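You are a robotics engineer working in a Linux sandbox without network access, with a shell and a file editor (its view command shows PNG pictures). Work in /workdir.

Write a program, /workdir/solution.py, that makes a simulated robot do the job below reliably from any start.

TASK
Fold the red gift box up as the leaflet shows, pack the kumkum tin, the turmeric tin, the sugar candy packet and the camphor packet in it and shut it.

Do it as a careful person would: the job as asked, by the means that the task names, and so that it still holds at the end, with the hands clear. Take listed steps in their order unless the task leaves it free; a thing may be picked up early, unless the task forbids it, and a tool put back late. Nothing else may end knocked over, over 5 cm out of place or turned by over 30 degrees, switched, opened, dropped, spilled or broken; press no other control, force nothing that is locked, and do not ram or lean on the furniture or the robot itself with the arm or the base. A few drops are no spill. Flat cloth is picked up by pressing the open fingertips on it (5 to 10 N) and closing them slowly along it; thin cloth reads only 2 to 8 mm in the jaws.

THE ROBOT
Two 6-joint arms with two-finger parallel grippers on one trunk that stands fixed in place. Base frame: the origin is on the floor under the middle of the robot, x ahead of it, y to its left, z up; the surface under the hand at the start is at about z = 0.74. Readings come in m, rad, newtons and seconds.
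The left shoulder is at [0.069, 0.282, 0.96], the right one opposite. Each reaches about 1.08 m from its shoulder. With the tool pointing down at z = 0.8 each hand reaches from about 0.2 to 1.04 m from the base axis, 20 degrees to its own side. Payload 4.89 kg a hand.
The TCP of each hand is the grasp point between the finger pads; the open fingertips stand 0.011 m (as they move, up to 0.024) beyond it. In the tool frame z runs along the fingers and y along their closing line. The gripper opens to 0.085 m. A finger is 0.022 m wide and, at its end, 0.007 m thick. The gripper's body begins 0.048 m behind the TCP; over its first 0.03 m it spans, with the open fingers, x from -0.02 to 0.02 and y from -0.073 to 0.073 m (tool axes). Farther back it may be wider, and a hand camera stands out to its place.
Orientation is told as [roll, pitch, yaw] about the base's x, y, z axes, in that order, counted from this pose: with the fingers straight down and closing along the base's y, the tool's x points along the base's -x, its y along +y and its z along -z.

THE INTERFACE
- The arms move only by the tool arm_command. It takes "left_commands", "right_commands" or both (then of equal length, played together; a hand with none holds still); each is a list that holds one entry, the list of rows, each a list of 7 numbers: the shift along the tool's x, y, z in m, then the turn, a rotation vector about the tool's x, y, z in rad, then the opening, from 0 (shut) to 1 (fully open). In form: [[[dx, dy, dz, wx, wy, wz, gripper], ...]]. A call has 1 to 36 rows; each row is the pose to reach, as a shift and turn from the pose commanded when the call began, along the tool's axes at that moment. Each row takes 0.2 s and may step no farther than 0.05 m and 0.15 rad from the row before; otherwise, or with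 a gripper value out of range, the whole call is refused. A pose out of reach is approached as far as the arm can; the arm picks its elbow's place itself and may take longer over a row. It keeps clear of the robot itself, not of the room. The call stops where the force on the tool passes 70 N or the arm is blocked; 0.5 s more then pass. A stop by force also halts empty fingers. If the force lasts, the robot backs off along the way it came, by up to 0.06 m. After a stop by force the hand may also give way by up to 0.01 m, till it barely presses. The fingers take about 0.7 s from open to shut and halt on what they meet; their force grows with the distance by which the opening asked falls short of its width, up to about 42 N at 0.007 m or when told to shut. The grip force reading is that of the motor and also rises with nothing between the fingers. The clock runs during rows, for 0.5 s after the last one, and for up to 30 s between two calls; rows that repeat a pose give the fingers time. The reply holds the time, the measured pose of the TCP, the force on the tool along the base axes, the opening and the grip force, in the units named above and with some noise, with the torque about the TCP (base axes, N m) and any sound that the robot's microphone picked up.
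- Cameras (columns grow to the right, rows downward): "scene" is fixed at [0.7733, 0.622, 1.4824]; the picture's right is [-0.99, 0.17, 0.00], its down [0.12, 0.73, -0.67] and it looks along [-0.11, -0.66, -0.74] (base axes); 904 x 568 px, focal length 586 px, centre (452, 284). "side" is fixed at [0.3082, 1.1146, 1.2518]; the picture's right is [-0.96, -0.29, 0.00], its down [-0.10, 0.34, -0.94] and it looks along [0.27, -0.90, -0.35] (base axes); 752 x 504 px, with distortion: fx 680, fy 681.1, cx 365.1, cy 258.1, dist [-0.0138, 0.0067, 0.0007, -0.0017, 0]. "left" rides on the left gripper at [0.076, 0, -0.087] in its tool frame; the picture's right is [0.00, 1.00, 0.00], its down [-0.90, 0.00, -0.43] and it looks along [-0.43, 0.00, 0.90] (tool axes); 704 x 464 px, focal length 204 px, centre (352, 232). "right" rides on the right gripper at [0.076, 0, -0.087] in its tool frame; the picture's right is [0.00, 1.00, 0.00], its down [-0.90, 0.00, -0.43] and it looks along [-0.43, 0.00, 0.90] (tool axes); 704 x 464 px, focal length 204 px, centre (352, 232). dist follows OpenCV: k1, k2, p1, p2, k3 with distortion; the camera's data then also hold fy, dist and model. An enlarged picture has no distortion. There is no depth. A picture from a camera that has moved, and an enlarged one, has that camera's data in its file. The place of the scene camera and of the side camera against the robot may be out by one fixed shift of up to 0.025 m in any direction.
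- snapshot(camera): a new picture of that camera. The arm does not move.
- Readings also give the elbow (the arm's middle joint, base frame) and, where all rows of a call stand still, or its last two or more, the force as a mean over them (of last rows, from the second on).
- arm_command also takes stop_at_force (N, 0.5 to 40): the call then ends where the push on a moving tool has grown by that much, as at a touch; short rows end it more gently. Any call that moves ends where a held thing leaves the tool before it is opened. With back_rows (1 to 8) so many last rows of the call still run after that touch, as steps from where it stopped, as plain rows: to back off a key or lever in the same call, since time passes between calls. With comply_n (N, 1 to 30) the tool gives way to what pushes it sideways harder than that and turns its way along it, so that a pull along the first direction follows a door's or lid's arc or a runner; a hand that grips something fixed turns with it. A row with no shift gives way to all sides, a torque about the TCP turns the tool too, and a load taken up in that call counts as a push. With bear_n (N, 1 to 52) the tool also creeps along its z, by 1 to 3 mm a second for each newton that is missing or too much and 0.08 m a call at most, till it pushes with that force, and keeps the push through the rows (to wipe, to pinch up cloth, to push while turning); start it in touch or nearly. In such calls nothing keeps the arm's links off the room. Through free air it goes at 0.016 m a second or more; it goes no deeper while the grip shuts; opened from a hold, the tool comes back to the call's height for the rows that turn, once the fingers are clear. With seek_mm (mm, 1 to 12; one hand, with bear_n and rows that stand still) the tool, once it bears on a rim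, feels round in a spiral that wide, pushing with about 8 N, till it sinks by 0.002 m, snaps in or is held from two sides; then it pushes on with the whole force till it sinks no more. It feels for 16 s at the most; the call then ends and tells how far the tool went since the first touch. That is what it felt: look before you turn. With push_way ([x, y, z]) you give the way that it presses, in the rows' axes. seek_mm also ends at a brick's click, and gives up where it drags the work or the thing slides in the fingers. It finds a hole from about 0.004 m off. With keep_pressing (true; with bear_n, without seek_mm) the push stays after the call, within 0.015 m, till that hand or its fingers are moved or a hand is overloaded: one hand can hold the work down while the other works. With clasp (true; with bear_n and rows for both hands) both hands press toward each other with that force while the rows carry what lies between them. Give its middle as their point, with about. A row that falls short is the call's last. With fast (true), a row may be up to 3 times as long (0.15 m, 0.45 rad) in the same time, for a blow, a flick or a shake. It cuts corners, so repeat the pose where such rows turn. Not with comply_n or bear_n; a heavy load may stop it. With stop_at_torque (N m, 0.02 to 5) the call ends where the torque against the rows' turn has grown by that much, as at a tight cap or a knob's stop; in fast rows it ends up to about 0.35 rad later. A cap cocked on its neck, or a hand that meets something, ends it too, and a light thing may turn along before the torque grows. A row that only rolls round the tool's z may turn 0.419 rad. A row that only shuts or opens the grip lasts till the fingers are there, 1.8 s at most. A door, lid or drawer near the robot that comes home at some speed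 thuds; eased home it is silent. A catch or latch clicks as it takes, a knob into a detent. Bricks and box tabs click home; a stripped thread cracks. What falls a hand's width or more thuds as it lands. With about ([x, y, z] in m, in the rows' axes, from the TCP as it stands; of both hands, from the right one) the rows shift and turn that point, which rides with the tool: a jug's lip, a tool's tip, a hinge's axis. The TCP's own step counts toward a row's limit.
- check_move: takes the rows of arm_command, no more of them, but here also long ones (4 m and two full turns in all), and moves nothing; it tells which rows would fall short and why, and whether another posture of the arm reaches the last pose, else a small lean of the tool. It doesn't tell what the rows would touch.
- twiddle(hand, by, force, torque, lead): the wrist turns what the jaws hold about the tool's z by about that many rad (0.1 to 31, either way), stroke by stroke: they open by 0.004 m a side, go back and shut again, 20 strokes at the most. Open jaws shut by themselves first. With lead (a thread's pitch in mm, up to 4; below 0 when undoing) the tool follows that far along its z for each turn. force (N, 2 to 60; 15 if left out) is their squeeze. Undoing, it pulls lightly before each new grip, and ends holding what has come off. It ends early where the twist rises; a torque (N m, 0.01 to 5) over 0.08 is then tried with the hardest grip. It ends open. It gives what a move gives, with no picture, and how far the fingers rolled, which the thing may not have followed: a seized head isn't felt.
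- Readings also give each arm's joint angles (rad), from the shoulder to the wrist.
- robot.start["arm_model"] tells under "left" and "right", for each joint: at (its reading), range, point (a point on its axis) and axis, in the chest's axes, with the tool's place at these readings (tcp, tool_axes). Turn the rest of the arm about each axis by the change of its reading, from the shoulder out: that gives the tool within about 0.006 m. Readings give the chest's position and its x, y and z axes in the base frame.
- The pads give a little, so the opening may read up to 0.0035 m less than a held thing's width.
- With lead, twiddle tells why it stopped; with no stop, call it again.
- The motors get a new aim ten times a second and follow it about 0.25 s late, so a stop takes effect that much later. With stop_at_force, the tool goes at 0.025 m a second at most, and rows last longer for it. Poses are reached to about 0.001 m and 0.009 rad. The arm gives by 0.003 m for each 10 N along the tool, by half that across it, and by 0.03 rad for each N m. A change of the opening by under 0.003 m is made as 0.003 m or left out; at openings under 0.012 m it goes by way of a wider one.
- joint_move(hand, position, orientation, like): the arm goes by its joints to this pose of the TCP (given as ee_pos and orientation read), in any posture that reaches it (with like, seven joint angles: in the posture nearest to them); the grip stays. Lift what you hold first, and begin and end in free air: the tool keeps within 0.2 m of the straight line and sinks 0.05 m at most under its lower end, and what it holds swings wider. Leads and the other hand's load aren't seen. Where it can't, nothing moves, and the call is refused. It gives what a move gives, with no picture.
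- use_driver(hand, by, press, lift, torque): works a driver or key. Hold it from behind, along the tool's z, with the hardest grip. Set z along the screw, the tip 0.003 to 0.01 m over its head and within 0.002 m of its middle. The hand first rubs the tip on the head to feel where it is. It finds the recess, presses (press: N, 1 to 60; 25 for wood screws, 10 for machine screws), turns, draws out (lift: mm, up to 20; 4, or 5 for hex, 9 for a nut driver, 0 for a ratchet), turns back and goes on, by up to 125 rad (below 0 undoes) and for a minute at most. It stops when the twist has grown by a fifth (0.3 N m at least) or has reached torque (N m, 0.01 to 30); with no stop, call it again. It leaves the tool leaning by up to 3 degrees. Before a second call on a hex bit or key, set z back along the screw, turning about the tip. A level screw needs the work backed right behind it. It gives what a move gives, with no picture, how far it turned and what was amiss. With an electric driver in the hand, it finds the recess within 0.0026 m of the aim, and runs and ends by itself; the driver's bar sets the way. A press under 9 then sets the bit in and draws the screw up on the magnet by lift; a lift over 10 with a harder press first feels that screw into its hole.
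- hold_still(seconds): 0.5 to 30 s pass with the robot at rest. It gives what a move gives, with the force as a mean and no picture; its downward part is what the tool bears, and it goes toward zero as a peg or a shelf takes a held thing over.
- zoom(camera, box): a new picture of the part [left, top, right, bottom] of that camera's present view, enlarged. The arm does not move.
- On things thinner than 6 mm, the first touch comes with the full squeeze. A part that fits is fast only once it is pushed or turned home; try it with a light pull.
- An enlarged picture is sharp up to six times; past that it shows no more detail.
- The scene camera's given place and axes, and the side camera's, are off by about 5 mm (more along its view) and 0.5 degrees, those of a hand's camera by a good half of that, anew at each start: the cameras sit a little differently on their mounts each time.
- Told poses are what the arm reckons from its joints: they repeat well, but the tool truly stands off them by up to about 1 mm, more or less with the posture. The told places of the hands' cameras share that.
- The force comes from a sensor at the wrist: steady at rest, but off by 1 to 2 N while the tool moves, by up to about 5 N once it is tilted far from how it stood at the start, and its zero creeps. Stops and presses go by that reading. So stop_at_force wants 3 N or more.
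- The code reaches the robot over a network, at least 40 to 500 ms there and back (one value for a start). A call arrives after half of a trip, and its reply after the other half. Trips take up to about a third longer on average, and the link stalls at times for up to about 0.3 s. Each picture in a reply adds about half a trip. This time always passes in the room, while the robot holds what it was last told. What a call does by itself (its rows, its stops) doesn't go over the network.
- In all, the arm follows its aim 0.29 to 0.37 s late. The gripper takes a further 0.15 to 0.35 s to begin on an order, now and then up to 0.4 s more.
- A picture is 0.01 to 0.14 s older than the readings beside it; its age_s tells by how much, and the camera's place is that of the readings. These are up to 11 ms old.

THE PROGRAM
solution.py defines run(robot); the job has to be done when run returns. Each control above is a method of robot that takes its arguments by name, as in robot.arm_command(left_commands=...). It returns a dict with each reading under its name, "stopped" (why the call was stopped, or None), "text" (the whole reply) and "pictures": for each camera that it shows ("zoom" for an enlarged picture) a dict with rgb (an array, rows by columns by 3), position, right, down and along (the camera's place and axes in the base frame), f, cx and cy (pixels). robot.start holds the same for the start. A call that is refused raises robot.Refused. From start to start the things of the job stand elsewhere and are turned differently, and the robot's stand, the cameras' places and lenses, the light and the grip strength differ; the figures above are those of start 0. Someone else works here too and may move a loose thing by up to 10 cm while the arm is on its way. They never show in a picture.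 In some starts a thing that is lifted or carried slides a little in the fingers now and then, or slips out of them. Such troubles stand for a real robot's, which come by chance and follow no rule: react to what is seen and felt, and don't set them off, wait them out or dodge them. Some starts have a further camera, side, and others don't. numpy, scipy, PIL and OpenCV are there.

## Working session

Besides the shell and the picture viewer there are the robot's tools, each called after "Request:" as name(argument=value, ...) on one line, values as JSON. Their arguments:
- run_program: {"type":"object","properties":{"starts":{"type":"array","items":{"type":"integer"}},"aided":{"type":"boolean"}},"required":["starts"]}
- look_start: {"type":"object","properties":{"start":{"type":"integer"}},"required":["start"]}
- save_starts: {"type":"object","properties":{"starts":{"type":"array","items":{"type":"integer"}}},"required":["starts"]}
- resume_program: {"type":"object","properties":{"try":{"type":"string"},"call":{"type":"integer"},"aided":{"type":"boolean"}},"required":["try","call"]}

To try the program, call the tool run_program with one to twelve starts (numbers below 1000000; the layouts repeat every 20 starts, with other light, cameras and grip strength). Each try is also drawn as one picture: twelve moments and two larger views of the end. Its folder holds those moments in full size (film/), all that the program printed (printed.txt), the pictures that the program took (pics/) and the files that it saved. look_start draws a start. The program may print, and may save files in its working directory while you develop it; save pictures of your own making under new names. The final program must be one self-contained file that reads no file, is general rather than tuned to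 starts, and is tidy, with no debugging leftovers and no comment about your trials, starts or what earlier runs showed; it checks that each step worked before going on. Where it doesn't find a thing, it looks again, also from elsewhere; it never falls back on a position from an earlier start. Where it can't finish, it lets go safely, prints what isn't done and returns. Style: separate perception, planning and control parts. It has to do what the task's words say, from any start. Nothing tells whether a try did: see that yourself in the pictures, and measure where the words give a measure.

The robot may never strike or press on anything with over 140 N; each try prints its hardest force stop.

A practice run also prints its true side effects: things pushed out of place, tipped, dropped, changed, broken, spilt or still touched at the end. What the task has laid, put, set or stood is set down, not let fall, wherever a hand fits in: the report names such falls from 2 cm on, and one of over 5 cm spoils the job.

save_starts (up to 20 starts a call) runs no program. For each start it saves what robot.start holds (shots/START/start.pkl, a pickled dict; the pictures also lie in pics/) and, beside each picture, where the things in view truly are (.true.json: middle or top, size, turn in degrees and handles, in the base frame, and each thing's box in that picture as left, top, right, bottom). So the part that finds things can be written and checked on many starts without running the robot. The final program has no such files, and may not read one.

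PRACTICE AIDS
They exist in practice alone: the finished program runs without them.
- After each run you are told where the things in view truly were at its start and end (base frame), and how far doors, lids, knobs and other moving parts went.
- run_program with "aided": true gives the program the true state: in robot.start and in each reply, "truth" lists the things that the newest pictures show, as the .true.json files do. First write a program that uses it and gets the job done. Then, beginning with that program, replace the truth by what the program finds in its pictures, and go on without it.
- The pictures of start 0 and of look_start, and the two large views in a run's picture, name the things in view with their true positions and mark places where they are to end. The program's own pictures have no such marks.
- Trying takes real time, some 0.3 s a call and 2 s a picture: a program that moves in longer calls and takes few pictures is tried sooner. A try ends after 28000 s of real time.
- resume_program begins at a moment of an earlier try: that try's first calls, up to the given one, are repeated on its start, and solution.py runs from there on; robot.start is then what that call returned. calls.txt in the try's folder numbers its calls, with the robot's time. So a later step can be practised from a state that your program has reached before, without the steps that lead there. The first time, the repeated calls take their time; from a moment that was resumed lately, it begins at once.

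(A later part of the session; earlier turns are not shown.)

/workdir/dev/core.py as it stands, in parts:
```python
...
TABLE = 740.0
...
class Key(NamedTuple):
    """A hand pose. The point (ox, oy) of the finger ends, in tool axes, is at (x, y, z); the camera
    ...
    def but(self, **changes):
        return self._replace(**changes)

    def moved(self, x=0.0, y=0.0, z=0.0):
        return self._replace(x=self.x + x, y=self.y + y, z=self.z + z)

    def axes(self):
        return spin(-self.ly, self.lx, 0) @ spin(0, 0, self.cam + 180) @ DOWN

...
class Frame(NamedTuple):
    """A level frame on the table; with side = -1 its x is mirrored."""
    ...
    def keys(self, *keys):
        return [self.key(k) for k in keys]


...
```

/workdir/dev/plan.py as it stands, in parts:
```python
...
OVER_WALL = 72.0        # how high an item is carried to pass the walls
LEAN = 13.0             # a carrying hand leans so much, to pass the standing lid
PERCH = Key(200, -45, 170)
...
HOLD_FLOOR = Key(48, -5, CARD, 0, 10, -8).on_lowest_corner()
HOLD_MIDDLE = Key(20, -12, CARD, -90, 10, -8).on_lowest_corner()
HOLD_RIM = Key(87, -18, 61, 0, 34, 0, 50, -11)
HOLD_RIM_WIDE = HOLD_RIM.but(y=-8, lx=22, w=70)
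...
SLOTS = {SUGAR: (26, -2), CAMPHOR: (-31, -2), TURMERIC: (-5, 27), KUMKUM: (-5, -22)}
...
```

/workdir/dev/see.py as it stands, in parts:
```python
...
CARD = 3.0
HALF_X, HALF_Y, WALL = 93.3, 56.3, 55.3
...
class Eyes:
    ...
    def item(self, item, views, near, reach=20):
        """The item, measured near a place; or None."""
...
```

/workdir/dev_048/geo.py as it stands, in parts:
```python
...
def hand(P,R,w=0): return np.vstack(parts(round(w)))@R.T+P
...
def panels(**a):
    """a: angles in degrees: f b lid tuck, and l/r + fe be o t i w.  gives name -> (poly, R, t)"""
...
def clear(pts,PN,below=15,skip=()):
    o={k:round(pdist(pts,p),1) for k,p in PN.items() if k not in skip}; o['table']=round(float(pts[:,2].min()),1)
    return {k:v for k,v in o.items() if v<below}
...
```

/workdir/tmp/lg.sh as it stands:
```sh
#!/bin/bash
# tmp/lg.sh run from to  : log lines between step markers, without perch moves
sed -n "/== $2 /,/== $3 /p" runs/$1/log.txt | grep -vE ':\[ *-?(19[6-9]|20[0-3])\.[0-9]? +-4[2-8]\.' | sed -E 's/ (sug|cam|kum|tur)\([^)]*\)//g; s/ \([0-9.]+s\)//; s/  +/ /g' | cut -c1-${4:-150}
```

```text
truly, at the end (base frame, m): red gift box middle [0.532, 0.313, 0.741], turned -69.0 degrees; kumkum tin middle [0.65, 0.346, 0.752], turned 140.0 degrees; red gift box inside top [0.535, 0.315, 0.743], turned -69.0 degrees; turmeric tin middle [0.777, 0.315, 0.752], turned 101.0 degrees; sugar candy packet middle [0.56, 0.211, 0.81], turned 17.0 degrees; camphor packet middle [0.784, -0.33, 0.751], turned 90.0 degrees; red gift box right wall top middle [0.564, 0.229, 0.796], turned to 91.8 degrees (shut 90.0, open 0.0); red gift box right outer wall middle [0.566, 0.226, 0.769], turned to 89.5 degrees (shut 90.0, open 0.0); red gift box right lid wing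 middle [0.596, 0.25, 0.853], turned to 88.7 degrees (shut 90.0, open 0.0); red gift box right inner wall middle [0.563, 0.233, 0.769], turned to 87.5 degrees (shut 90.0, open 0.0); red gift box right front ear middle [0.535, 0.218, 0.768], turned to 89.5 degrees (shut 90.0, open 0.0); red gift box right back ear middle [0.594, 0.241, 0.768], turned to 89.5 degrees (shut 90.0, open 0.0); red gift box left lid wing middle [0.536, 0.405, 0.853], turned to 85.0 degrees (shut 90.0, open 0.0); red gift box front wall middle [0.479, 0.293, 0.769], turned to 89.5 degrees (shut 90.0, open 0.0); red gift box lid middle [0.585, 0.334, 0.851], turned to 0.3 degrees (shut 90.0, open 0.0); red gift box back wall middle [0.584, 0.334, 0.769], turned to 89.5 degrees (shut 90.0, open 0.0)
truly, parts that move: red gift box tuck flap turns from 90 (shut) to 0 (open) degrees: -0 at the start, -0 to 3.6 on the way, 0.7 at the end; red gift box left front ear turns from 90 (shut) to 0 (open) degrees: -0 at the start, -68.4 to 157.5 on the way, 89.5 at the end; red gift box front wall turns from 90 (shut) to 0 (open) degrees: 0 at the start, -0.4 to 157.8 on the way, 89.5 at the end; red gift box lid turns from 90 (shut) to 0 (open) degrees: -0 at the start, -8.5 to 12.2 on the way, 0.3 at the end; red gift box right lid wing turns from 90 (shut) to 0 (open) degrees: 0 at the start, 0 to 151 on the way, 88.7 at the end; red gift box left outer wall turns from 90 (shut) to 0 (open) degrees: -0 at the start, -0.1 to 90.3 on the way, 89.5 at the end; red gift box left wall top turns from 90 (shut) to 0 (open) degrees: 0 at the start, 0 to 99.1 on the way, 88.1 at the end; red gift box left lid wing turns from 90 (shut) to 0 (open) degrees: 0 at the start, -0.1 to 151 on the way, 85 at the end
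Trying to pack the sugar candy packet: the sugar candy packet met something.
Trying to pack the sugar candy packet: the sugar candy packet met something.
Trying to pack the sugar candy packet: the sugar candy packet met something.
Trying to pack the sugar candy packet: the sugar candy packet met something.
FAILED 11 pack the sugar candy packet

start 35: the program ran to its end; ended at 638 s after 316 calls; force stops 0; side effects: gift candy is still touched; picture: runs/050_start35/film.png
truly, at the start (base frame, m): red gift box middle [0.702, 0.04, 0.741], turned -54.0 degrees; kumkum tin middle [0.559, 0.298, 0.752], turned -15.0 degrees; red gift box inside top [0.705, 0.042, 0.743], turned -54.0 degrees; turmeric tin middle [0.781, 0.326, 0.752], turned -21.0 degrees; sugar candy packet middle [0.696, -0.355, 0.752], turned 157.0 degrees; camphor packet middle [0.543, -0.178, 0.751], turned 25.0 degrees; red gift box left inner wall middle [0.596, 0.188, 0.741], turned to 0.0 degrees (shut 90.0, open 0.0); red gift box left wall top middle [0.613, 0.163, 0.741], turned to 0.0 degrees (shut 90.0, open 0.0); red gift box left outer wall middle [0.631, 0.138, 0.741], turned to -0.0 degrees (shut 90.0, open 0.0); red gift box left back ear middle [0.702, 0.181, 0.741], turned to 0.0 degrees (shut 90.0, open 0.0); red gift box left front ear middle [0.568, 0.085, 0.741], turned to -0.0 degrees (shut 90.0, open 0.0); red gift box right front ear middle [0.701, -0.102, 0.741], turned to -0.0 degrees (shut 90.0, open 0.0); red gift box left lid wing middle [0.779, 0.22, 0.741], turned to 0.0 degrees (shut 90.0, open 0.0); red gift box front wall middle [0.634, -0.009, 0.741], turned to 0.0 degrees (shut 90.0, open 0.0); red gift box right outer wall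 middle [0.772, -0.059, 0.741], turned to -0.0 degrees (shut 90.0, open 0.0); red gift box back wall middle [0.77, 0.088, 0.741], turned to -0.0 degrees (shut 90.0, open 0.0)
truly, at the end (base frame, m): red gift box middle [0.534, 0.315, 0.741], turned -70.0 degrees; kumkum tin middle [0.533, 0.438, 0.752], turned -2.0 degrees; red gift box inside top [0.538, 0.316, 0.743], turned -70.0 degrees; turmeric tin middle [0.785, 0.405, 0.752], turned -21.0 degrees; sugar candy packet middle [0.559, 0.215, 0.81], turned -165.0 degrees; camphor packet middle [0.544, -0.346, 0.751], turned 0.0 degrees; red gift box right wall top middle [0.566, 0.23, 0.797], turned to 88.2 degrees (shut 90.0, open 0.0); red gift box right lid wing middle [0.597, 0.252, 0.853], turned to 92.6 degrees (shut 90.0, open 0.0); red gift box right outer wall middle [0.567, 0.227, 0.769], turned to 89.5 degrees (shut 90.0, open 0.0); red gift box right inner wall middle [0.564, 0.234, 0.77], turned to 91.1 degrees (shut 90.0, open 0.0); red gift box right front ear middle [0.536, 0.22, 0.768], turned to 89.5 degrees (shut 90.0, open 0.0); red gift box right back ear middle [0.595, 0.242, 0.768], turned to 89.5 degrees (shut 90.0, open 0.0); red gift box left lid wing middle [0.54, 0.406, 0.853], turned to 84.7 degrees (shut 90.0, open 0.0); red gift box front wall middle [0.481, 0.296, 0.769], turned to 90.1 degrees (shut 90.0, open 0.0); red gift box lid middle [0.588, 0.335, 0.851], turned to 0.5 degrees (shut 90.0, open 0.0); red gift box back wall middle [0.588, 0.335, 0.769], turned to 89.6 degrees (shut 90.0, open 0.0)
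truly, parts that move: red gift box left inner wall turns from 90 (shut) to 0 (open) degrees: 0 at the start, 0 to 108.9 on the way, 88.8 at the end; red gift box left wall top turns from 90 (shut) to 0 (open) degrees: 0 at the start, 0 to 99.1 on the way, 90.4 at the end; red gift box left outer wall turns from 90 (shut) to 0 (open) degrees: -0 at the start, -0.2 to 90.4 on the way, 89.5 at the end; red gift box left back ear turns from 90 (shut) to 0 (open) degrees: 0 at the start, -65.2 to 153.7 on the way, 89.5 at the end; red gift box left front ear turns from 90 (shut) to 0 (open) degrees: -0 at the start, -69 to 156.2 on the way, 89.5 at the end; red gift box right front ear turns from 90 (shut) to 0 (open) degrees: -0 at the start, -69 to 157.4 on the way, 89.5 at the end; red gift box left lid wing turns from 90 (shut) to 0 (open) degrees: 0 at the start, 0 to 150.7 on the way, 84.7 at the end; red gift box front wall turns from 90 (shut) to 0 (open) degrees: 0 at the start, 0 to 158 on the way, 90.1 at the end
Trying to fold the front wall: the holding hand feels no box.
Trying to pack the sugar candy packet: the sugar candy packet met something.
Trying to pack the sugar candy packet: the sugar candy packet met something.
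Trying to pack the sugar candy packet: the sugar candy packet met something.
Trying to pack the sugar candy packet: the sugar candy packet met something.
FAILED 11 pack the sugar candy packet

start 36: the program ran to its end; ended at 525 s after 298 calls; force stops 0; side effects: gift candy is still touched; picture: runs/050_start36/film.png
truly, at the start (base frame, m): red gift box middle [0.638, -0.075, 0.741], turned 168.0 degrees; kumkum tin middle [0.687, 0.106, 0.752], turned -157.0 degrees; red gift box inside top [0.637, -0.079, 0.743], turned 168.0 degrees; turmeric tin middle [0.599, 0.275, 0.752], turned -129.0 degrees; sugar candy packet middle [0.737, -0.401, 0.752], turned 17.0 degrees; camphor packet middle [0.594, -0.453, 0.751], turned 104.0 degrees; red gift box tuck flap middle [0.587, -0.315, 0.741], turned to -0.0 degrees (shut 90.0, open 0.0); red gift box lid middle [0.603, -0.238, 0.741], turned to -0.0 degrees (shut 90.0, open 0.0); red gift box left lid wing middle [0.703, -0.26, 0.741], turned to 0.0 degrees (shut 90.0, open 0.0); red gift box right front ear middle [0.543, 0.03, 0.741], turned to -0.0 degrees (shut 90.0, open 0.0); red gift box right lid wing middle [0.503, -0.217, 0.741], turned to 0.0 degrees (shut 90.0, open 0.0); red gift box front wall middle [0.656, 0.007, 0.741], turned to 0.0 degrees (shut 90.0, open 0.0); red gift box back wall middle [0.62, -0.157, 0.741], turned to -0.0 degrees (shut 90.0, open 0.0); red gift box right outer wall middle [0.52, -0.049, 0.741], turned to -0.0 degrees (shut 90.0, open 0.0); red gift box right wall top middle [0.49, -0.043, 0.741], turned to 0.0 degrees (shut 90.0, open 0.0); red gift box left back ear middle [0.733, -0.18, 0.741], turned to 0.0 degrees (shut 90.0, open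 0.0)
truly, at the end (base frame, m): red gift box middle [0.474, 0.317, 0.741], turned -68.0 degrees; kumkum tin middle [0.706, 0.331, 0.752], turned -127.0 degrees; red gift box inside top [0.478, 0.319, 0.743], turned -68.0 degrees; turmeric tin middle [0.586, 0.36, 0.752], turned -119.0 degrees; sugar candy packet middle [0.5, 0.214, 0.81], turned 17.0 degrees; camphor packet middle [0.594, -0.453, 0.751], turned 104.0 degrees; red gift box right wall top middle [0.507, 0.233, 0.797], turned to 87.7 degrees (shut 90.0, open 0.0); red gift box right outer wall middle [0.508, 0.23, 0.769], turned to 89.5 degrees (shut 90.0, open 0.0); red gift box right lid wing middle [0.54, 0.253, 0.853], turned to 85.0 degrees (shut 90.0, open 0.0); red gift box right inner wall middle [0.506, 0.237, 0.77], turned to 91.6 degrees (shut 90.0, open 0.0); red gift box right front ear middle [0.477, 0.222, 0.768], turned to 89.5 degrees (shut 90.0, open 0.0); red gift box right back ear middle [0.537, 0.245, 0.768], turned to 89.5 degrees (shut 90.0, open 0.0); red gift box left lid wing middle [0.478, 0.409, 0.853], turned to 84.3 degrees (shut 90.0, open 0.0); red gift box front wall middle [0.421, 0.296, 0.769], turned to 89.5 degrees (shut 90.0, open 0.0); red gift box lid middle [0.528, 0.338, 0.851], turned to -0.1 degrees (shut 90.0, open 0.0); red gift box back wall middle [0.527, 0.338, 0.769], turned to 89.4 degrees (shut 90.0, open 0.0)
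truly, parts that move: red gift box tuck flap turns from 90 (shut) to 0 (open) degrees: -0 at the start, -0 to 3.7 on the way, 0.7 at the end; red gift box lid turns from 90 (shut) to 0 (open) degrees: -0 at the start, -8.2 to 13.9 on the way, -0.1 at the end; red gift box left lid wing turns from 90 (shut) to 0 (open) degrees: 0 at the start, 0 to 151.4 on the way, 84.3 at the end; red gift box right front ear turns from 90 (shut) to 0 (open) degrees: -0 at the start, -69.7 to 156.5 on the way, 89.5 at the end; red gift box right lid wing turns from 90 (shut) to 0 (open) degrees: 0 at the start, 0 to 152.3 on the way, 85 at the end; red gift box front wall turns from 90 (shut) to 0 (open) degrees: 0 at the start, 0 to 158.2 on the way, 89.5 at the end; red gift box back wall turns from 90 (shut) to 0 (open) degrees: -0 at the start, -0 to 159.7 on the way, 89.4 at the end; red gift box right outer wall turns from 90 (shut) to 0 (open) degrees: -0 at the start, -0 to 90.2 on the way, 89.5 at the end
Trying to pack the sugar candy packet: the sugar candy packet met something.
Trying to pack the sugar candy packet: the sugar candy packet met something.
Trying to pack the sugar candy packet: the sugar candy packet met something.
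Trying to pack the sugar candy packet: the sugar candy packet met something.
FAILED 11 pack the sugar candy packet

start 37: the program ran to its end; ended at 561 s after 316 calls; force stops 1, the hardest at 70 N; side effects: gift box right side is still touched; gift candy is still touched; picture: runs/050_start37/film.png
truly, at the start (base frame, m): red gift box middle [0.513, -0.091, 0.741], turned -89.0 degrees; kumkum tin middle [0.514, 0.182, 0.752], turned 60.0 degrees; red gift box inside top [0.517, -0.091, 0.743], turned -89.0 degrees; turmeric tin middle [0.657, 0.099, 0.752], turned 78.0 degrees; sugar candy packet middle [0.753, -0.463, 0.752], turned 159.0 degrees; camphor packet middle [0.772, -0.252, 0.751], turned 92.0 degrees; red gift box left inner wall middle [0.509, 0.091, 0.741], turned to 0.0 degrees (shut 90.0, open 0.0); red gift box left wall top middle [0.51, 0.061, 0.741], turned to 0.0 degrees (shut 90.0, open 0.0); red gift box left outer wall middle [0.511, 0.03, 0.741], turned to -0.0 degrees (shut 90.0, open 0.0); red gift box left back ear middle [0.593, 0.025, 0.741], turned to 0.0 degrees (shut 90.0, open 0.0); red gift box left front ear middle [0.428, 0.022, 0.741], turned to -0.0 degrees (shut 90.0, open 0.0); red gift box left lid wing middle [0.679, 0.014, 0.741], turned to 0.0 degrees (shut 90.0, open 0.0); red gift box right inner wall middle [0.517, -0.273, 0.741], turned to 0.0 degrees (shut 90.0, open 0.0); red gift box right wall top middle [0.516, -0.243, 0.741], turned to 0.0 degrees (shut 90.0, open 0.0); red gift box back wall middle [0.597, -0.089, 0.741], turned to -0.0 degrees (shut 90.0, open 0.0); red gift box right outer wall middle [0.516, -0.212, 0.741], turned to -0.0 degrees (shut 90.0, open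 0.0)
truly, at the end (base frame, m): red gift box middle [0.642, 0.138, 0.798], turned -180.0 degrees; kumkum tin middle [0.52, 0.345, 0.752], turned 89.0 degrees; red gift box inside top [0.642, 0.136, 0.794], turned -180.0 degrees; turmeric tin middle [0.655, 0.329, 0.752], turned 103.0 degrees; sugar candy packet middle [0.539, 0.055, 0.799], turned -176.0 degrees; camphor packet middle [0.627, -0.42, 0.751], turned 90.0 degrees; red gift box right wall top middle [0.552, 0.082, 0.798], turned to 86.6 degrees (shut 90.0, open 0.0); red gift box right outer wall middle [0.549, 0.109, 0.798], turned to 89.5 degrees (shut 90.0, open 0.0); red gift box right front ear middle [0.552, 0.111, 0.83], turned to 89.5 degrees (shut 90.0, open 0.0); red gift box right inner wall middle [0.556, 0.109, 0.798], turned to 92.6 degrees (shut 90.0, open 0.0); red gift box right lid wing middle [0.56, 0.026, 0.761], turned to 85.6 degrees (shut 90.0, open 0.0); red gift box right back ear middle [0.552, 0.111, 0.766], turned to 89.5 degrees (shut 90.0, open 0.0); red gift box front wall middle [0.642, 0.111, 0.855], turned to 89.5 degrees (shut 90.0, open 0.0); red gift box lid middle [0.643, 0.028, 0.741], turned to -0.0 degrees (shut 90.0, open 0.0); red gift box back wall middle [0.642, 0.11, 0.741], turned to 89.7 degrees (shut 90.0, open 0.0); red gift box tuck flap middle [0.644, -0.051, 0.742], turned to 1.1 degrees (shut 90.0, open 0.0)
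truly, parts that move: red gift box left inner wall turns from 90 (shut) to 0 (open) degrees: 0 at the start, -0.1 to 108.7 on the way, 91.5 at the end; red gift box left wall top turns from 90 (shut) to 0 (open) degrees: 0 at the start, -0.1 to 99.2 on the way, 87.8 at the end; red gift box left outer wall turns from 90 (shut) to 0 (open) degrees: -0 at the start, -0.2 to 90.4 on the way, 89.5 at the end; red gift box left back ear turns from 90 (shut) to 0 (open) degrees: 0 at the start, -68.1 to 153.3 on the way, 89.5 at the end; red gift box left front ear turns from 90 (shut) to 0 (open) degrees: -0 at the start, -68.3 to 157.1 on the way, 89.5 at the end; red gift box left lid wing turns from 90 (shut) to 0 (open) degrees: 0 at the start, 0 to 150.8 on the way, 67.6 at the end; red gift box right inner wall turns from 90 (shut) to 0 (open) degrees: 0 at the start, -0.1 to 110.1 on the way, 92.6 at the end; red gift box right wall top turns from 90 (shut) to 0 (open) degrees: 0 at the start, -0.1 to 99.2 on the way, 86.6 at the end
Trying to fold the front wall: the front stands at 126 degrees.
Trying to pack the sugar candy packet: the sugar candy packet met something.
Trying to pack the sugar candy packet: stopped in row 13 (right hand): the held thing left the tool; the commanded pose is now the measured one.
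Trying to pack the sugar candy packet: stopped in row 13 (right hand): the held thing left the tool; the commanded pose is now the measured one.
Trying to pack the sugar candy packet: the sugar candy packet met something.
FAILED 11 pack the sugar candy packet

start 38: the program ran to its end; ended at 607 s after 289 calls; force stops 0; side effects: gift candy is still touched; picture: runs/050_start38/film.png
truly, at the start (base frame, m): red gift box middle [0.545, -0.032, 0.741], turned -76.0 degrees; kumkum tin middle [0.457, 0.24, 0.752], turned 39.0 degrees; red gift box inside top [0.549, -0.031, 0.743], turned -76.0 degrees; turmeric tin middle [0.604, 0.233, 0.752], turned -176.0 degrees; sugar candy packet middle [0.589, -0.44, 0.752], turned -90.0 degrees; camphor packet middle [0.506, -0.415, 0.751], turned 2.0 degrees; red gift box left wall top middle [0.508, 0.115, 0.741], turned to 0.0 degrees (shut 90.0, open 0.0); red gift box left outer wall middle [0.515, 0.085, 0.741], turned to -0.0 degrees (shut 90.0, open 0.0); red gift box left inner wall middle [0.5, 0.144, 0.741], turned to 0.0 degrees (shut 90.0, open 0.0); red gift box left back ear middle [0.597, 0.099, 0.741], turned to 0.0 degrees (shut 90.0, open 0.0); red gift box left front ear middle [0.436, 0.059, 0.741], turned to -0.0 degrees (shut 90.0, open 0.0); red gift box left lid wing middle [0.682, 0.108, 0.741], turned to 0.0 degrees (shut 90.0, open 0.0); red gift box right inner wall middle [0.589, -0.209, 0.741], turned to 0.0 degrees (shut 90.0, open 0.0); red gift box back wall middle [0.626, -0.012, 0.741], turned to -0.0 degrees (shut 90.0, open 0.0); red gift box right wall top middle [0.582, -0.18, 0.741], turned to 0.0 degrees (shut 90.0, open 0.0); red gift box front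 wall middle [0.463, -0.053, 0.741], turned to 0.0 degrees (shut 90.0, open 0.0)
truly, at the end (base frame, m): red gift box middle [0.483, 0.304, 0.741], turned -59.0 degrees; kumkum tin middle [0.406, 0.393, 0.752], turned 35.0 degrees; red gift box inside top [0.487, 0.306, 0.743], turned -59.0 degrees; turmeric tin middle [0.64, 0.33, 0.752], turned -162.0 degrees; sugar candy packet middle [0.52, 0.212, 0.81], turned 15.0 degrees; camphor packet middle [0.506, -0.415, 0.751], turned 2.0 degrees; red gift box right wall top middle [0.529, 0.226, 0.797], turned to 89.2 degrees (shut 90.0, open 0.0); red gift box right lid wing middle [0.557, 0.251, 0.853], turned to 88.3 degrees (shut 90.0, open 0.0); red gift box right front ear middle [0.502, 0.21, 0.768], turned to 89.5 degrees (shut 90.0, open 0.0); red gift box right outer wall middle [0.531, 0.223, 0.769], turned to 89.5 degrees (shut 90.0, open 0.0); red gift box right inner wall middle [0.527, 0.229, 0.77], turned to 90.0 degrees (shut 90.0, open 0.0); red gift box right back ear middle [0.556, 0.242, 0.768], turned to 89.5 degrees (shut 90.0, open 0.0); red gift box left lid wing middle [0.473, 0.395, 0.853], turned to 84.9 degrees (shut 90.0, open 0.0); red gift box front wall middle [0.435, 0.275, 0.769], turned to 90.2 degrees (shut 90.0, open 0.0); red gift box lid middle [0.533, 0.333, 0.851], turned to 0.1 degrees (shut 90.0, open 0.0); red gift box back wall middle [0.532, 0.332, 0.769], turned to 89.5 degrees (shut 90.0, open 0.0)
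truly, parts that move: red gift box left wall top turns from 90 (shut) to 0 (open) degrees: 0 at the start, 0 to 98.9 on the way, 89.7 at the end; red gift box left outer wall turns from 90 (shut) to 0 (open) degrees: -0 at the start, -0.2 to 90.3 on the way, 89.5 at the end; red gift box left inner wall turns from 90 (shut) to 0 (open) degrees: 0 at the start, 0 to 109.5 on the way, 89.5 at the end; red gift box left back ear turns from 90 (shut) to 0 (open) degrees: 0 at the start, -70.6 to 155 on the way, 89.5 at the end; red gift box left front ear turns from 90 (shut) to 0 (open) degrees: -0 at the start, -70.4 to 154.9 on the way, 89.5 at the end; red gift box left lid wing turns from 90 (shut) to 0 (open) degrees: 0 at the start, 0 to 150.6 on the way, 84.9 at the end; red gift box right inner wall turns from 90 (shut) to 0 (open) degrees: 0 at the start, 0 to 107.8 on the way, 90 at the end; red gift box back wall turns from 90 (shut) to 0 (open) degrees: -0 at the start, -0 to 160.1 on the way, 89.5 at the end
Trying to pack the sugar candy packet: the sugar candy packet met something.
Trying to pack the sugar candy packet: the sugar candy packet met something.
Trying to pack the sugar candy packet: the sugar candy packet met something.
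Trying to pack the sugar candy packet: the sugar candy packet met something.
FAILED 11 pack the sugar candy packet
```

```bash
cd /workdir; tmp/lg.sh 050_start30 4 5 140; tmp/lg.sh 050_start30 9 10 140 | head -16; echo; tmp/lg.sh 050_start32 4 5 140 | head -12;  tmp/lg.sh 050_start20 9 12 130 | head -32
```

```text
== 4 move the box off the edge (call 113)
 [114] move 208s l:[-20. -0.2 103.6] e3.7 F[-2.8 -0.1 5.2] w0.0/27 red(565,2,742,-89,0) 
 [116] box 0.79 r err [-1.7 -0.3] -0.3 f=94(81) b=92(94) lid=3(0)
 [117] move 211s l:[-18.8 0.2 11.7] e1.4 F[ 0.2 -0.1 0.4] w0.0/27 red(582,-5,741,-88,0) lid=3 b=81 lbe=-26
 [118] move 213s l:[-19.9 -0.4 2.5] e8.0 F[-1.3 -5.6 18.1] w0.0/26 
 [119] move 215s l:[-53.4 1.4 2.7] e8.8 F[ 6.9 -0.5 15.7] w0.0/26 red(585,16,741,-89,0) 
 [123] box 0.60 lr err [-0.9 -0.9] 0.4 f=92(81) b=90(81) lid=3(4)
SETBACK the box hasn't come to its place
 [124] move 222s l:[-221.3 -60.3 240.3] e0.4 F[-0.3 -0.4 -0.2] w0.0/27 rbe=-26
 [126] move 225s r:[178.7 -65.8 240.2] e0.4 F[ 0.3 0.5 -0.7] w0.0/29 
 [130] box 0.75 lr err [-0.4 -1.1] 0.4 f=86(81) b=82(81) lid=1(4)
 [131] move 230s l:[-20.6 0.4 99. ] e1.3 F[-0.3 0.4 0.2] w0.0/28 
 [133] box 0.73 r err [-1.3 -0.7] 0.3 f=84(81) b=82(81) lid=0(4)
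 [134] move 233s l:[-21.1 0.6 9.5] e2.0 F[-0.1 0.1 0.5] w0.0/27 red(590,20,741,-90,0) b=78
 [135] move 235s l:[-20.8 1. 2.6] e8.2 F[-4. -1.9 16.8] w0.0/26 red(590,19,741,-90,0) 
 [136] move 236s l:[-36.1 1. 2.4] e8.7 F[ 6.4 -1.7 16.2] w0.0/26 red(590,28,741,-90,0) 
 [140] box 0.79 lr err [-0.6 -1. ] -0.4 f=83(81) b=79(78) lid=-0(3)
== 5 fold the right ears (call 140)
== 9 fold the left wing (call 222)
 [224] move 423s r:[ 19.1 -11.8 100.3] e1.0 F[ 0.7 -0.5 0.1] w0.0/28 
 [226] box 0.61 l err [-0.3 -1.4] 0.0 f=89(90) b=85(89) lid=4(1)
 [227] move 426s r:[ 20.3 -12.3 100.6] e0.7 F[ 1. -0.2 -0.1] w0.0/28 
 [229] box 0.79 l err [-0.4 -1.1] -0.2 f=90(90) b=87(89) lid=4(1)
 [230] move 429s r:[ 19.3 -12.4 11.6] e1.0 F[ 0.3 -0.2 0.3] w0.0/28 red(692,122,741,-97,0) 
 [231] move 431s r:[ 20.3 -12. 2.5] e8.0 F[ 3.6 -2.8 14.3] w0.0/26 red(693,122,741,-97,0) 
 [232] move 434s l:[-111.5 82.9 102.2] e0.7 F[-1.3 -0.9 1. ] w0.0/27 
 [233] move 437s l:[-52.4 32.3 102.6] e1.3 F[-3.7 -1.8 0.7] w0.0/27 red(692,123,741,-95,0) lid=0 lw=156
 [234] wait 440s l:[-52.4 32.3 102.6] e1.3 F[-3.3 -1.5 0.9] w0.0/28 
 [235] move 442s l:[-150. 24.7 102.7] e0.8 F[-1. -0.6 1.3] w0.0/26 lw=88
 [239] box 0.00 lr None 
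 [242] box 0.04 lr None 
SETBACK the box isn't seen
 [249] box 0.01 lr None 
 [252] box 0.04 lr None 

== 4 move the box off the edge (call 167)
 [168] move 291s l:[-20. -0.6 102.9] e3.0 F[-2.6 -1.2 6.8] w0.0/18 red(623,-122,741,-90,0) 
 [170] box 0.88 r err [-0.9 1.2] 0.1 f=93(94) b=92(93) lid=2(0)
 [171] move 294s l:[-19.9 -0.5 103.5] e3.5 F[-2.9 -1.3 6.2] w0.0/18 red(624,-130,742,-90,0) 
 [173] box 0.85 r err [-0.6 1.3] 0.0 f=93(94) b=92(93) lid=2(0)
 [174] move 296s l:[-20.1 -0.2 103.3] e3.3 F[-2.7 -1.7 6.5] w0.0/18 red(626,-138,742,-90,0) 
 [176] box 0.88 r err [-0.7 0.6] -0.0 f=93(94) b=92(93) lid=2(0)
 [177] move 298s l:[-19.3 -0.7 11.3] e1.0 F[ 0.1 -0.9 0.3] w0.0/18 red(634,-144,741,-89,0) b=83 lbe=-22
 [178] move 300s l:[-19.4 -0.6 2.6] e8.1 F[ 0.9 -5.4 17.5] w0.0/12 
 [179] move 303s l:[-153.8 0.7 2.9] e9.1 F[ 8.4 -1.8 18.1] w0.0/12 red(641,-64,741,-90,0) tuck=40 b=82
 [183] box 0.61 lr err [-0.5 0.2] 0.6 f=92(93) b=92(82) lid=2(-0)
SETBACK the box hasn't come to its place
== 9 fold the left wing (call 187)
 [189] move 425s r:[ 20.4 -11.6 99.6] e0.7 F[ 0.5 -0.5 -0.8] w0.0/24 
 [191] box 0.96 l err [0.2 0. ] 0.7 f=88(91) b=87(91) lid=6(0)
 [192] move 429s r:[ 20.2 -10.9 10.6] e1.2 F[ 0.3 -0.6 -0.5] w0.0/25 
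 [193] move 431s r:[ 20.4 -11.3 2.6] e8.1 F[ 2.9 -1.9 17.5] w0.0/25 
 [194] move 434s l:[-111.5 82.7 102.1] e0.8 F[-0.5 1.3 3.3] w0.0/27 
 [195] move 437s l:[-52.8 32.9 102.7] e0.9 F[-2.5 -0.4 2.3] w0.0/28 red(523,37,741,-89,0) lid=-2 lw=154 b=89
 [196] wait 440s l:[-52.7 33. 102.8] e0.9 F[-2.2 -0.3 2.1] w0.0/28 
 [197] move 442s l:[-150. 24.3 102.3] e0.8 F[-0.2 1.1 2.2] w0.0/28 lw=87
 [201] box 0.87 lr err [0.3 0.7] 0.3 lw=88(87) f=90(91) b=87(89) lid=2(-1)
== 10 fold the right wing (call 201)
 [202] move 451s l:[-19.7 -11.4 98.6] e1.5 F[-0.3 0.7 0.6] w0.0/28 
 [204] box 0.91 r err [0.2 0.5] -0.3 f=89(91) b=86(89) lid=3(-1)
 [205] move 455s l:[-19.9 -12.1 9.5] e1.5 F[-0.2 0.1 1.2] w0.0/28 
 [206] move 457s l:[-19.6 -11.8 1.9] e7.4 F[-2. -3. 17.4] w0.0/25 
 [207] move 460s r:[113.6 83. 102.5] e1.7 F[-1.1 -3.5 -3.7] w0.0/25 
 [208] move 464s r:[ 53.6 32.9 102.4] e1.3 F[ 1. -4.8 -4.6] w0.0/25 red(524,37,741,-89,0) lid=-3 rw=151
 [209] wait 466s r:[ 53.5 32.9 102.6] e1.2 F[ 0.8 -4.7 -4.6] w0.0/24 
 [210] move 468s r:[150.8 24.9 103.1] e1.3 F[-1.2 -3.2 -3.6] w0.0/24 rw=86
 [214] box 0.90 lr err [-0.3 -0.3] 0.2 rw=85(86) f=90(91) b=88(89) lid=1(-1)
== 11 pack the sugar candy packet (call 214)
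 [217] box 0.91 lr err [-0.3 -0.3] 0.3 f=90(91) b=88(89) lid=-0(-1)
 [218] move 480s r:[370.5 -36.3 106.6] e1.0 F[0.3 0.2 0.2] w63.6/0 
 [220] item 1.00 sug err [ 1.2 -0.4] 1
 [221] move 483s r:[370.8 -36. 39.1] e0.7 F[0.8 0.3 0.3] w63.6/0 
 [222] move 485s r:[371. -36. 11.1] e0.6 F[0.7 0.5 0.3] w63.6/0 
 [223] move 487s r:[370.4 -35.8 10.9] e1.0 F[0.4 0.5 0. ] w48.0/27 
 [224] move 489s r:[370.7 -35.8 46.3] e0.9 F[ 0.5 0.3 -1.1] w48.0/27 
 [225] move 493s r:[25.9 0.2 82.1] e2.4 F[ 0.9 0.6 -0.5] w48.0/27 red(523,115,741,-84,0) lid=-0 rw=93
 [226] move 495s r:[26.1 -0.5 68.8] e0.0 F[0.7 0.6 0.8] w48.0/27 rw=91 STOP stopped in row 1 (right hand): the force on the to
SETBACK the sugar candy packet met something
 [227] move 498s r:[367.1 -34.8 30.8] e1.1 F[ 0.4 0.3 -0.4] w48.0/27 red(523,116,741,-84,0) 
```

```bash
cd /workdir; cat > tmp/gk.py <<'E'
import sys; sys.path.insert(0,'/workdir/dev')
import geo
for f in ('core','see','plan'): exec(open(f'/workdir/dev/{f}.py').read())
def cloud(k,side=1,item=None,grip=11):
    k=Frame(0,0,0,side).key(k).moved(z=-TABLE); R=k.axes(); P=np.array(k[:3])-R@[k.ox,k.oy,0]; pts=geo.hand(P,R,k.w)
    if item: pts=np.vstack([pts,np.array([(x,y,z) for x in np.linspace(-.5,.5,9)*item.width for y in np.linspace(-.5,.5,15)*item.length for z in (-grip,item.height-grip)])+P])
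    return pts
def path(keys,PN,side=1,skip=('floor',),below=12,n=8,**kw):
    o={}
    for a,b in zip(keys,keys[1:] or keys):
        for t in np.linspace(0,1,n):
            for name,v in geo.clear(cloud(Key(*(np.array(a)*(1-t)+np.array(b)*t)),side,**kw),PN,below,skip).items():
                if name!='table': o[name]=min(o.get(name,99),v)
    return o
BOX=dict(f=90,b=90,rfe=90,lfe=90,rbe=90,lbe=90,ro=90,lo=90,rt=90,lt=90,ri=90,li=90)
E
cat > tmp/g2.py <<'E'
from gk import *
PN=geo.panels(**BOX,rw=90,lw=90); SK=('floor','rfe','lfe','rbe','lbe','ro','lo')
for it,(x,y) in SLOTS.items():
  for side in (1,-1):
    g=17 if it.round else 11
    key=Key(x*side,y,g+CARD,-90,0,-LEAN,it.width); over=key.moved(z=OVER_WALL-CARD)
    print(it.name[:3],side,'in',path([key.but(x=230,y=-40).moved(z=32),over.but(x=160,y=-40),over.but(y=-40),over],PN,side,SK,item=it,grip=g),'down',path([over,key],PN,side,SK,item=it,grip=g),
      'out',path([key.but(w=it.width+4),key.but(w=it.width+4).moved(0,-19.6,85),PERCH],PN,side,SK))
for side,x0,x1 in ((1,-5,26),(-1,5,35)):
    key=Key(x0,-2,15,-90,-9,-LEAN,0,0,-11.5); e=key.but(x=x1)
    print('push',path([PERCH,key.but(y=key.y-18,z=90),key.moved(y=-5,z=20),key,e,e.moved(-9,-18,80),PERCH],PN,side,SK))
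for n,k in (('rim',HOLD_RIM),('wide',HOLD_RIM_WIDE),('mid',HOLD_MIDDLE)):
    print(n,path([PERCH,k.but(z=100),k],PN,1,SK+('rt','ri'),20))
P0=geo.panels(f=90,b=96,rfe=-35,lfe=-35,rbe=-30,lbe=-30)
k=Key(0,-HALF_Y,22,0,w=44); print('slide',path([PERCH,k.but(z=100),k],P0,1,('floor','f'),25))
print('floor',path([PERCH,HOLD_FLOOR.but(z=100),HOLD_FLOOR],P0,1,('floor',),25), 'mid0',path([HOLD_MIDDLE.but(y=0,z=100)],geo.panels(f=90,b=94),1))
E
cd tmp; python3 g2.py
```

```text
sug 1 in {'rw': 4.1} down {'rw': 4.1, 'rt': 5.7, 'ri': 4.9} out {'rt': 4.3, 'ri': 2.9}
sug -1 in {'rw': 4.1} down {'rw': 4.1, 'rt': 5.7, 'ri': 4.9} out {'rt': 4.3, 'ri': 2.9}
cam 1 in {'lw': 4.1} down {'lw': 4.1, 'lt': 5.3, 'li': 4.9} out {'lt': 3.9, 'li': 2.9}
cam -1 in {'lw': 4.1} down {'lw': 4.1, 'lt': 5.3, 'li': 4.9} out {'lt': 3.9, 'li': 2.9}
tur 1 in {'tuck': -0.8, 'lid': 6.3} down {'lid': -1.5, 'tuck': -1.5, 'b': 6.3, 'lw': 7.5} out {'lid': -1.5, 'tuck': 0.0, 'lw': 7.2, 'rw': 6.0}
tur -1 in {'tuck': -0.8, 'lid': 6.3} down {'lid': -1.5, 'tuck': -1.5, 'b': 6.3, 'lw': 7.5} out {'lid': -1.5, 'tuck': 0.0, 'lw': 5.7}
kum 1 in {} down {'f': 4.4} out {'f': 4.4}
kum -1 in {} down {'f': 4.4} out {'f': 4.4}
push {}
push {}
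rim {'rw': 3.5, 'f': 5.2}
wide {'lid': 15.1, 'rw': 3.5, 'f': 5.7}
mid {'rw': 2.2, 'tuck': 10.5, 'lid': 10.5}
slide {'tuck': 17.4}
floor {'lid': -1.5, 'tuck': -1.5, 'rw': 7.6, 'f': 4.4, 'b': 19.1, 'rfe': 22.8} mid0 {'tuck': -1.5}
```

```bash
cd /workdir; tmp/lg.sh 050_start32 2 3 130 | grep -B4 -A5 SETBACK; tmp/lg.sh 050_start35 2 3 130 | head -12; python3 tmp/replay.py 'runs/050*' box,item,find_item 4 "r['n']<215" | cut -c1-120 | tail -30
```

```text
 [108] move 173s r:[ 24.2 -13.4 19.6] e7.3 F[ 1.5 -4.5 18.1] w0.0/13 red(623,-111,741,-90,0) lfe=-58 rfe=-58 f=155
 [109] wait 178s r:[ 24.1 -13.2 19.2] e6.9 F[ 2.9 -5.2 19.7] w0.0/12 lfe=-63 rfe=-63
 [110] move 181s r:[ 24. -81.7 98.7] e1.8 F[ 0.3 0.9 -1. ] w0.0/18 lfe=-33 rfe=-33 f=91
 [114] box 0.80 lr err [0.6 0.4] 0.6 f=129(91)
SETBACK the front stands at 129 degrees
 [117] move 191s r:[198.3 -52.8 240.5] e0.8 F[ 0.2 0.1 -0.7] w0.0/17 
 [121] box 0.85 lr err [0.7 0.4] 0.6 f=96(91)
 [122] move 196s l:[-9.8 14.1 99. ] e1.4 F[-0.8 0.1 1. ] w0.0/18 
 [124] box 0.91 r err [0.2 0.6] 0.5 f=95(91)
 [125] move 198s l:[-10.2 14.2 10.1] e1.2 F[-0.2 -0.8 0.9] w0.0/18 
== 2 fold the front wall (call 68)
 [69] move 114s l:[-10.9 14.3 99. ] e1.5 F[ 0.2 -0.3 -0.1] w0.0/17 
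 [71] box 0.80 r err [-0.7 0.2] 0.3 
 [72] move 118s l:[-10.4 14.9 10.1] e1.0 F[0.2 0.4 0. ] w0.0/17 
 [73] move 120s l:[-10.2 14.8 1.1] e6.6 F[ 0.6 -3.1 8.3] w0.0/18 red(565,0,741,-91,0) 
SETBACK the holding hand feels no box
 [79] box 0.81 lr err [-0.8 -0.4] 0.4 f=8(0)
 [80] move 131s l:[-10.5 14.9 99.6] e0.6 F[0. 0. 0.1] w0.0/18 
 [82] box 0.80 r err [-1. -0.3] 0.3 f=8(0)
 [83] move 134s l:[-10.5 14.5 10.4] e0.9 F[ 0.5 -0.1 0. ] w0.0/17 
 [84] move 136s l:[-9.9 14.9 1. ] e6.5 F[-1.7 -5.2 17. ] w0.0/17 red(565,0,741,-91,0) 
 [85] move 139s r:[ 23.2 -119.8 12.4] e1.8 F[-0.5 0.3 -0.1] w0.0/19 
050_start22[6] find_item 0.00 kum [4.5 2.4] 0.0 0.1s
050_start23[6] find_item 0.00 kum [ 8.1 -4.4] 0.0 0.1s
050_start30[6] find_item 0.00 kum [6.3 1.2] 0.0 0.1s
050_start30[161] box 0.53 red None
050_start30[206] box 0.60 red [0.6 4.3] -0.8 r 0.0s
050_start32[6] find_item 0.00 kum [-0.9  4. ] 0.0 0.1s
050_start32[19] item 0.00 tur None
050_start32[59] item 0.00 cam None
050_start32[114] box 0.80 red [0.6 0.4] 0.6 lr f=129(91) 0.1s
050_start33[6] find_item 0.39 sug None
050_start33[6] find_item 0.00 kum [-5.4 -0.3] 0.0 0.1s
050_start33[9] find_item 0.00 kum [-6.4 -3.1] 0.0 0.1s
050_start34[6] find_item 0.00 kum [-6.5 -6.1] 0.0 0.1s
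050_start36[19] item 0.00 tur None
050_start37[71] box 0.81 red [-0.5 -0.6] -0.7 lr f=126(90) 0.1s
050_start37[78] box 0.85 red [-0.7 -0.3] -0.7 lr f=113(90) 0.1s
378 cases; error quantiles [ 1.1  2.1 99. ] none 5
```

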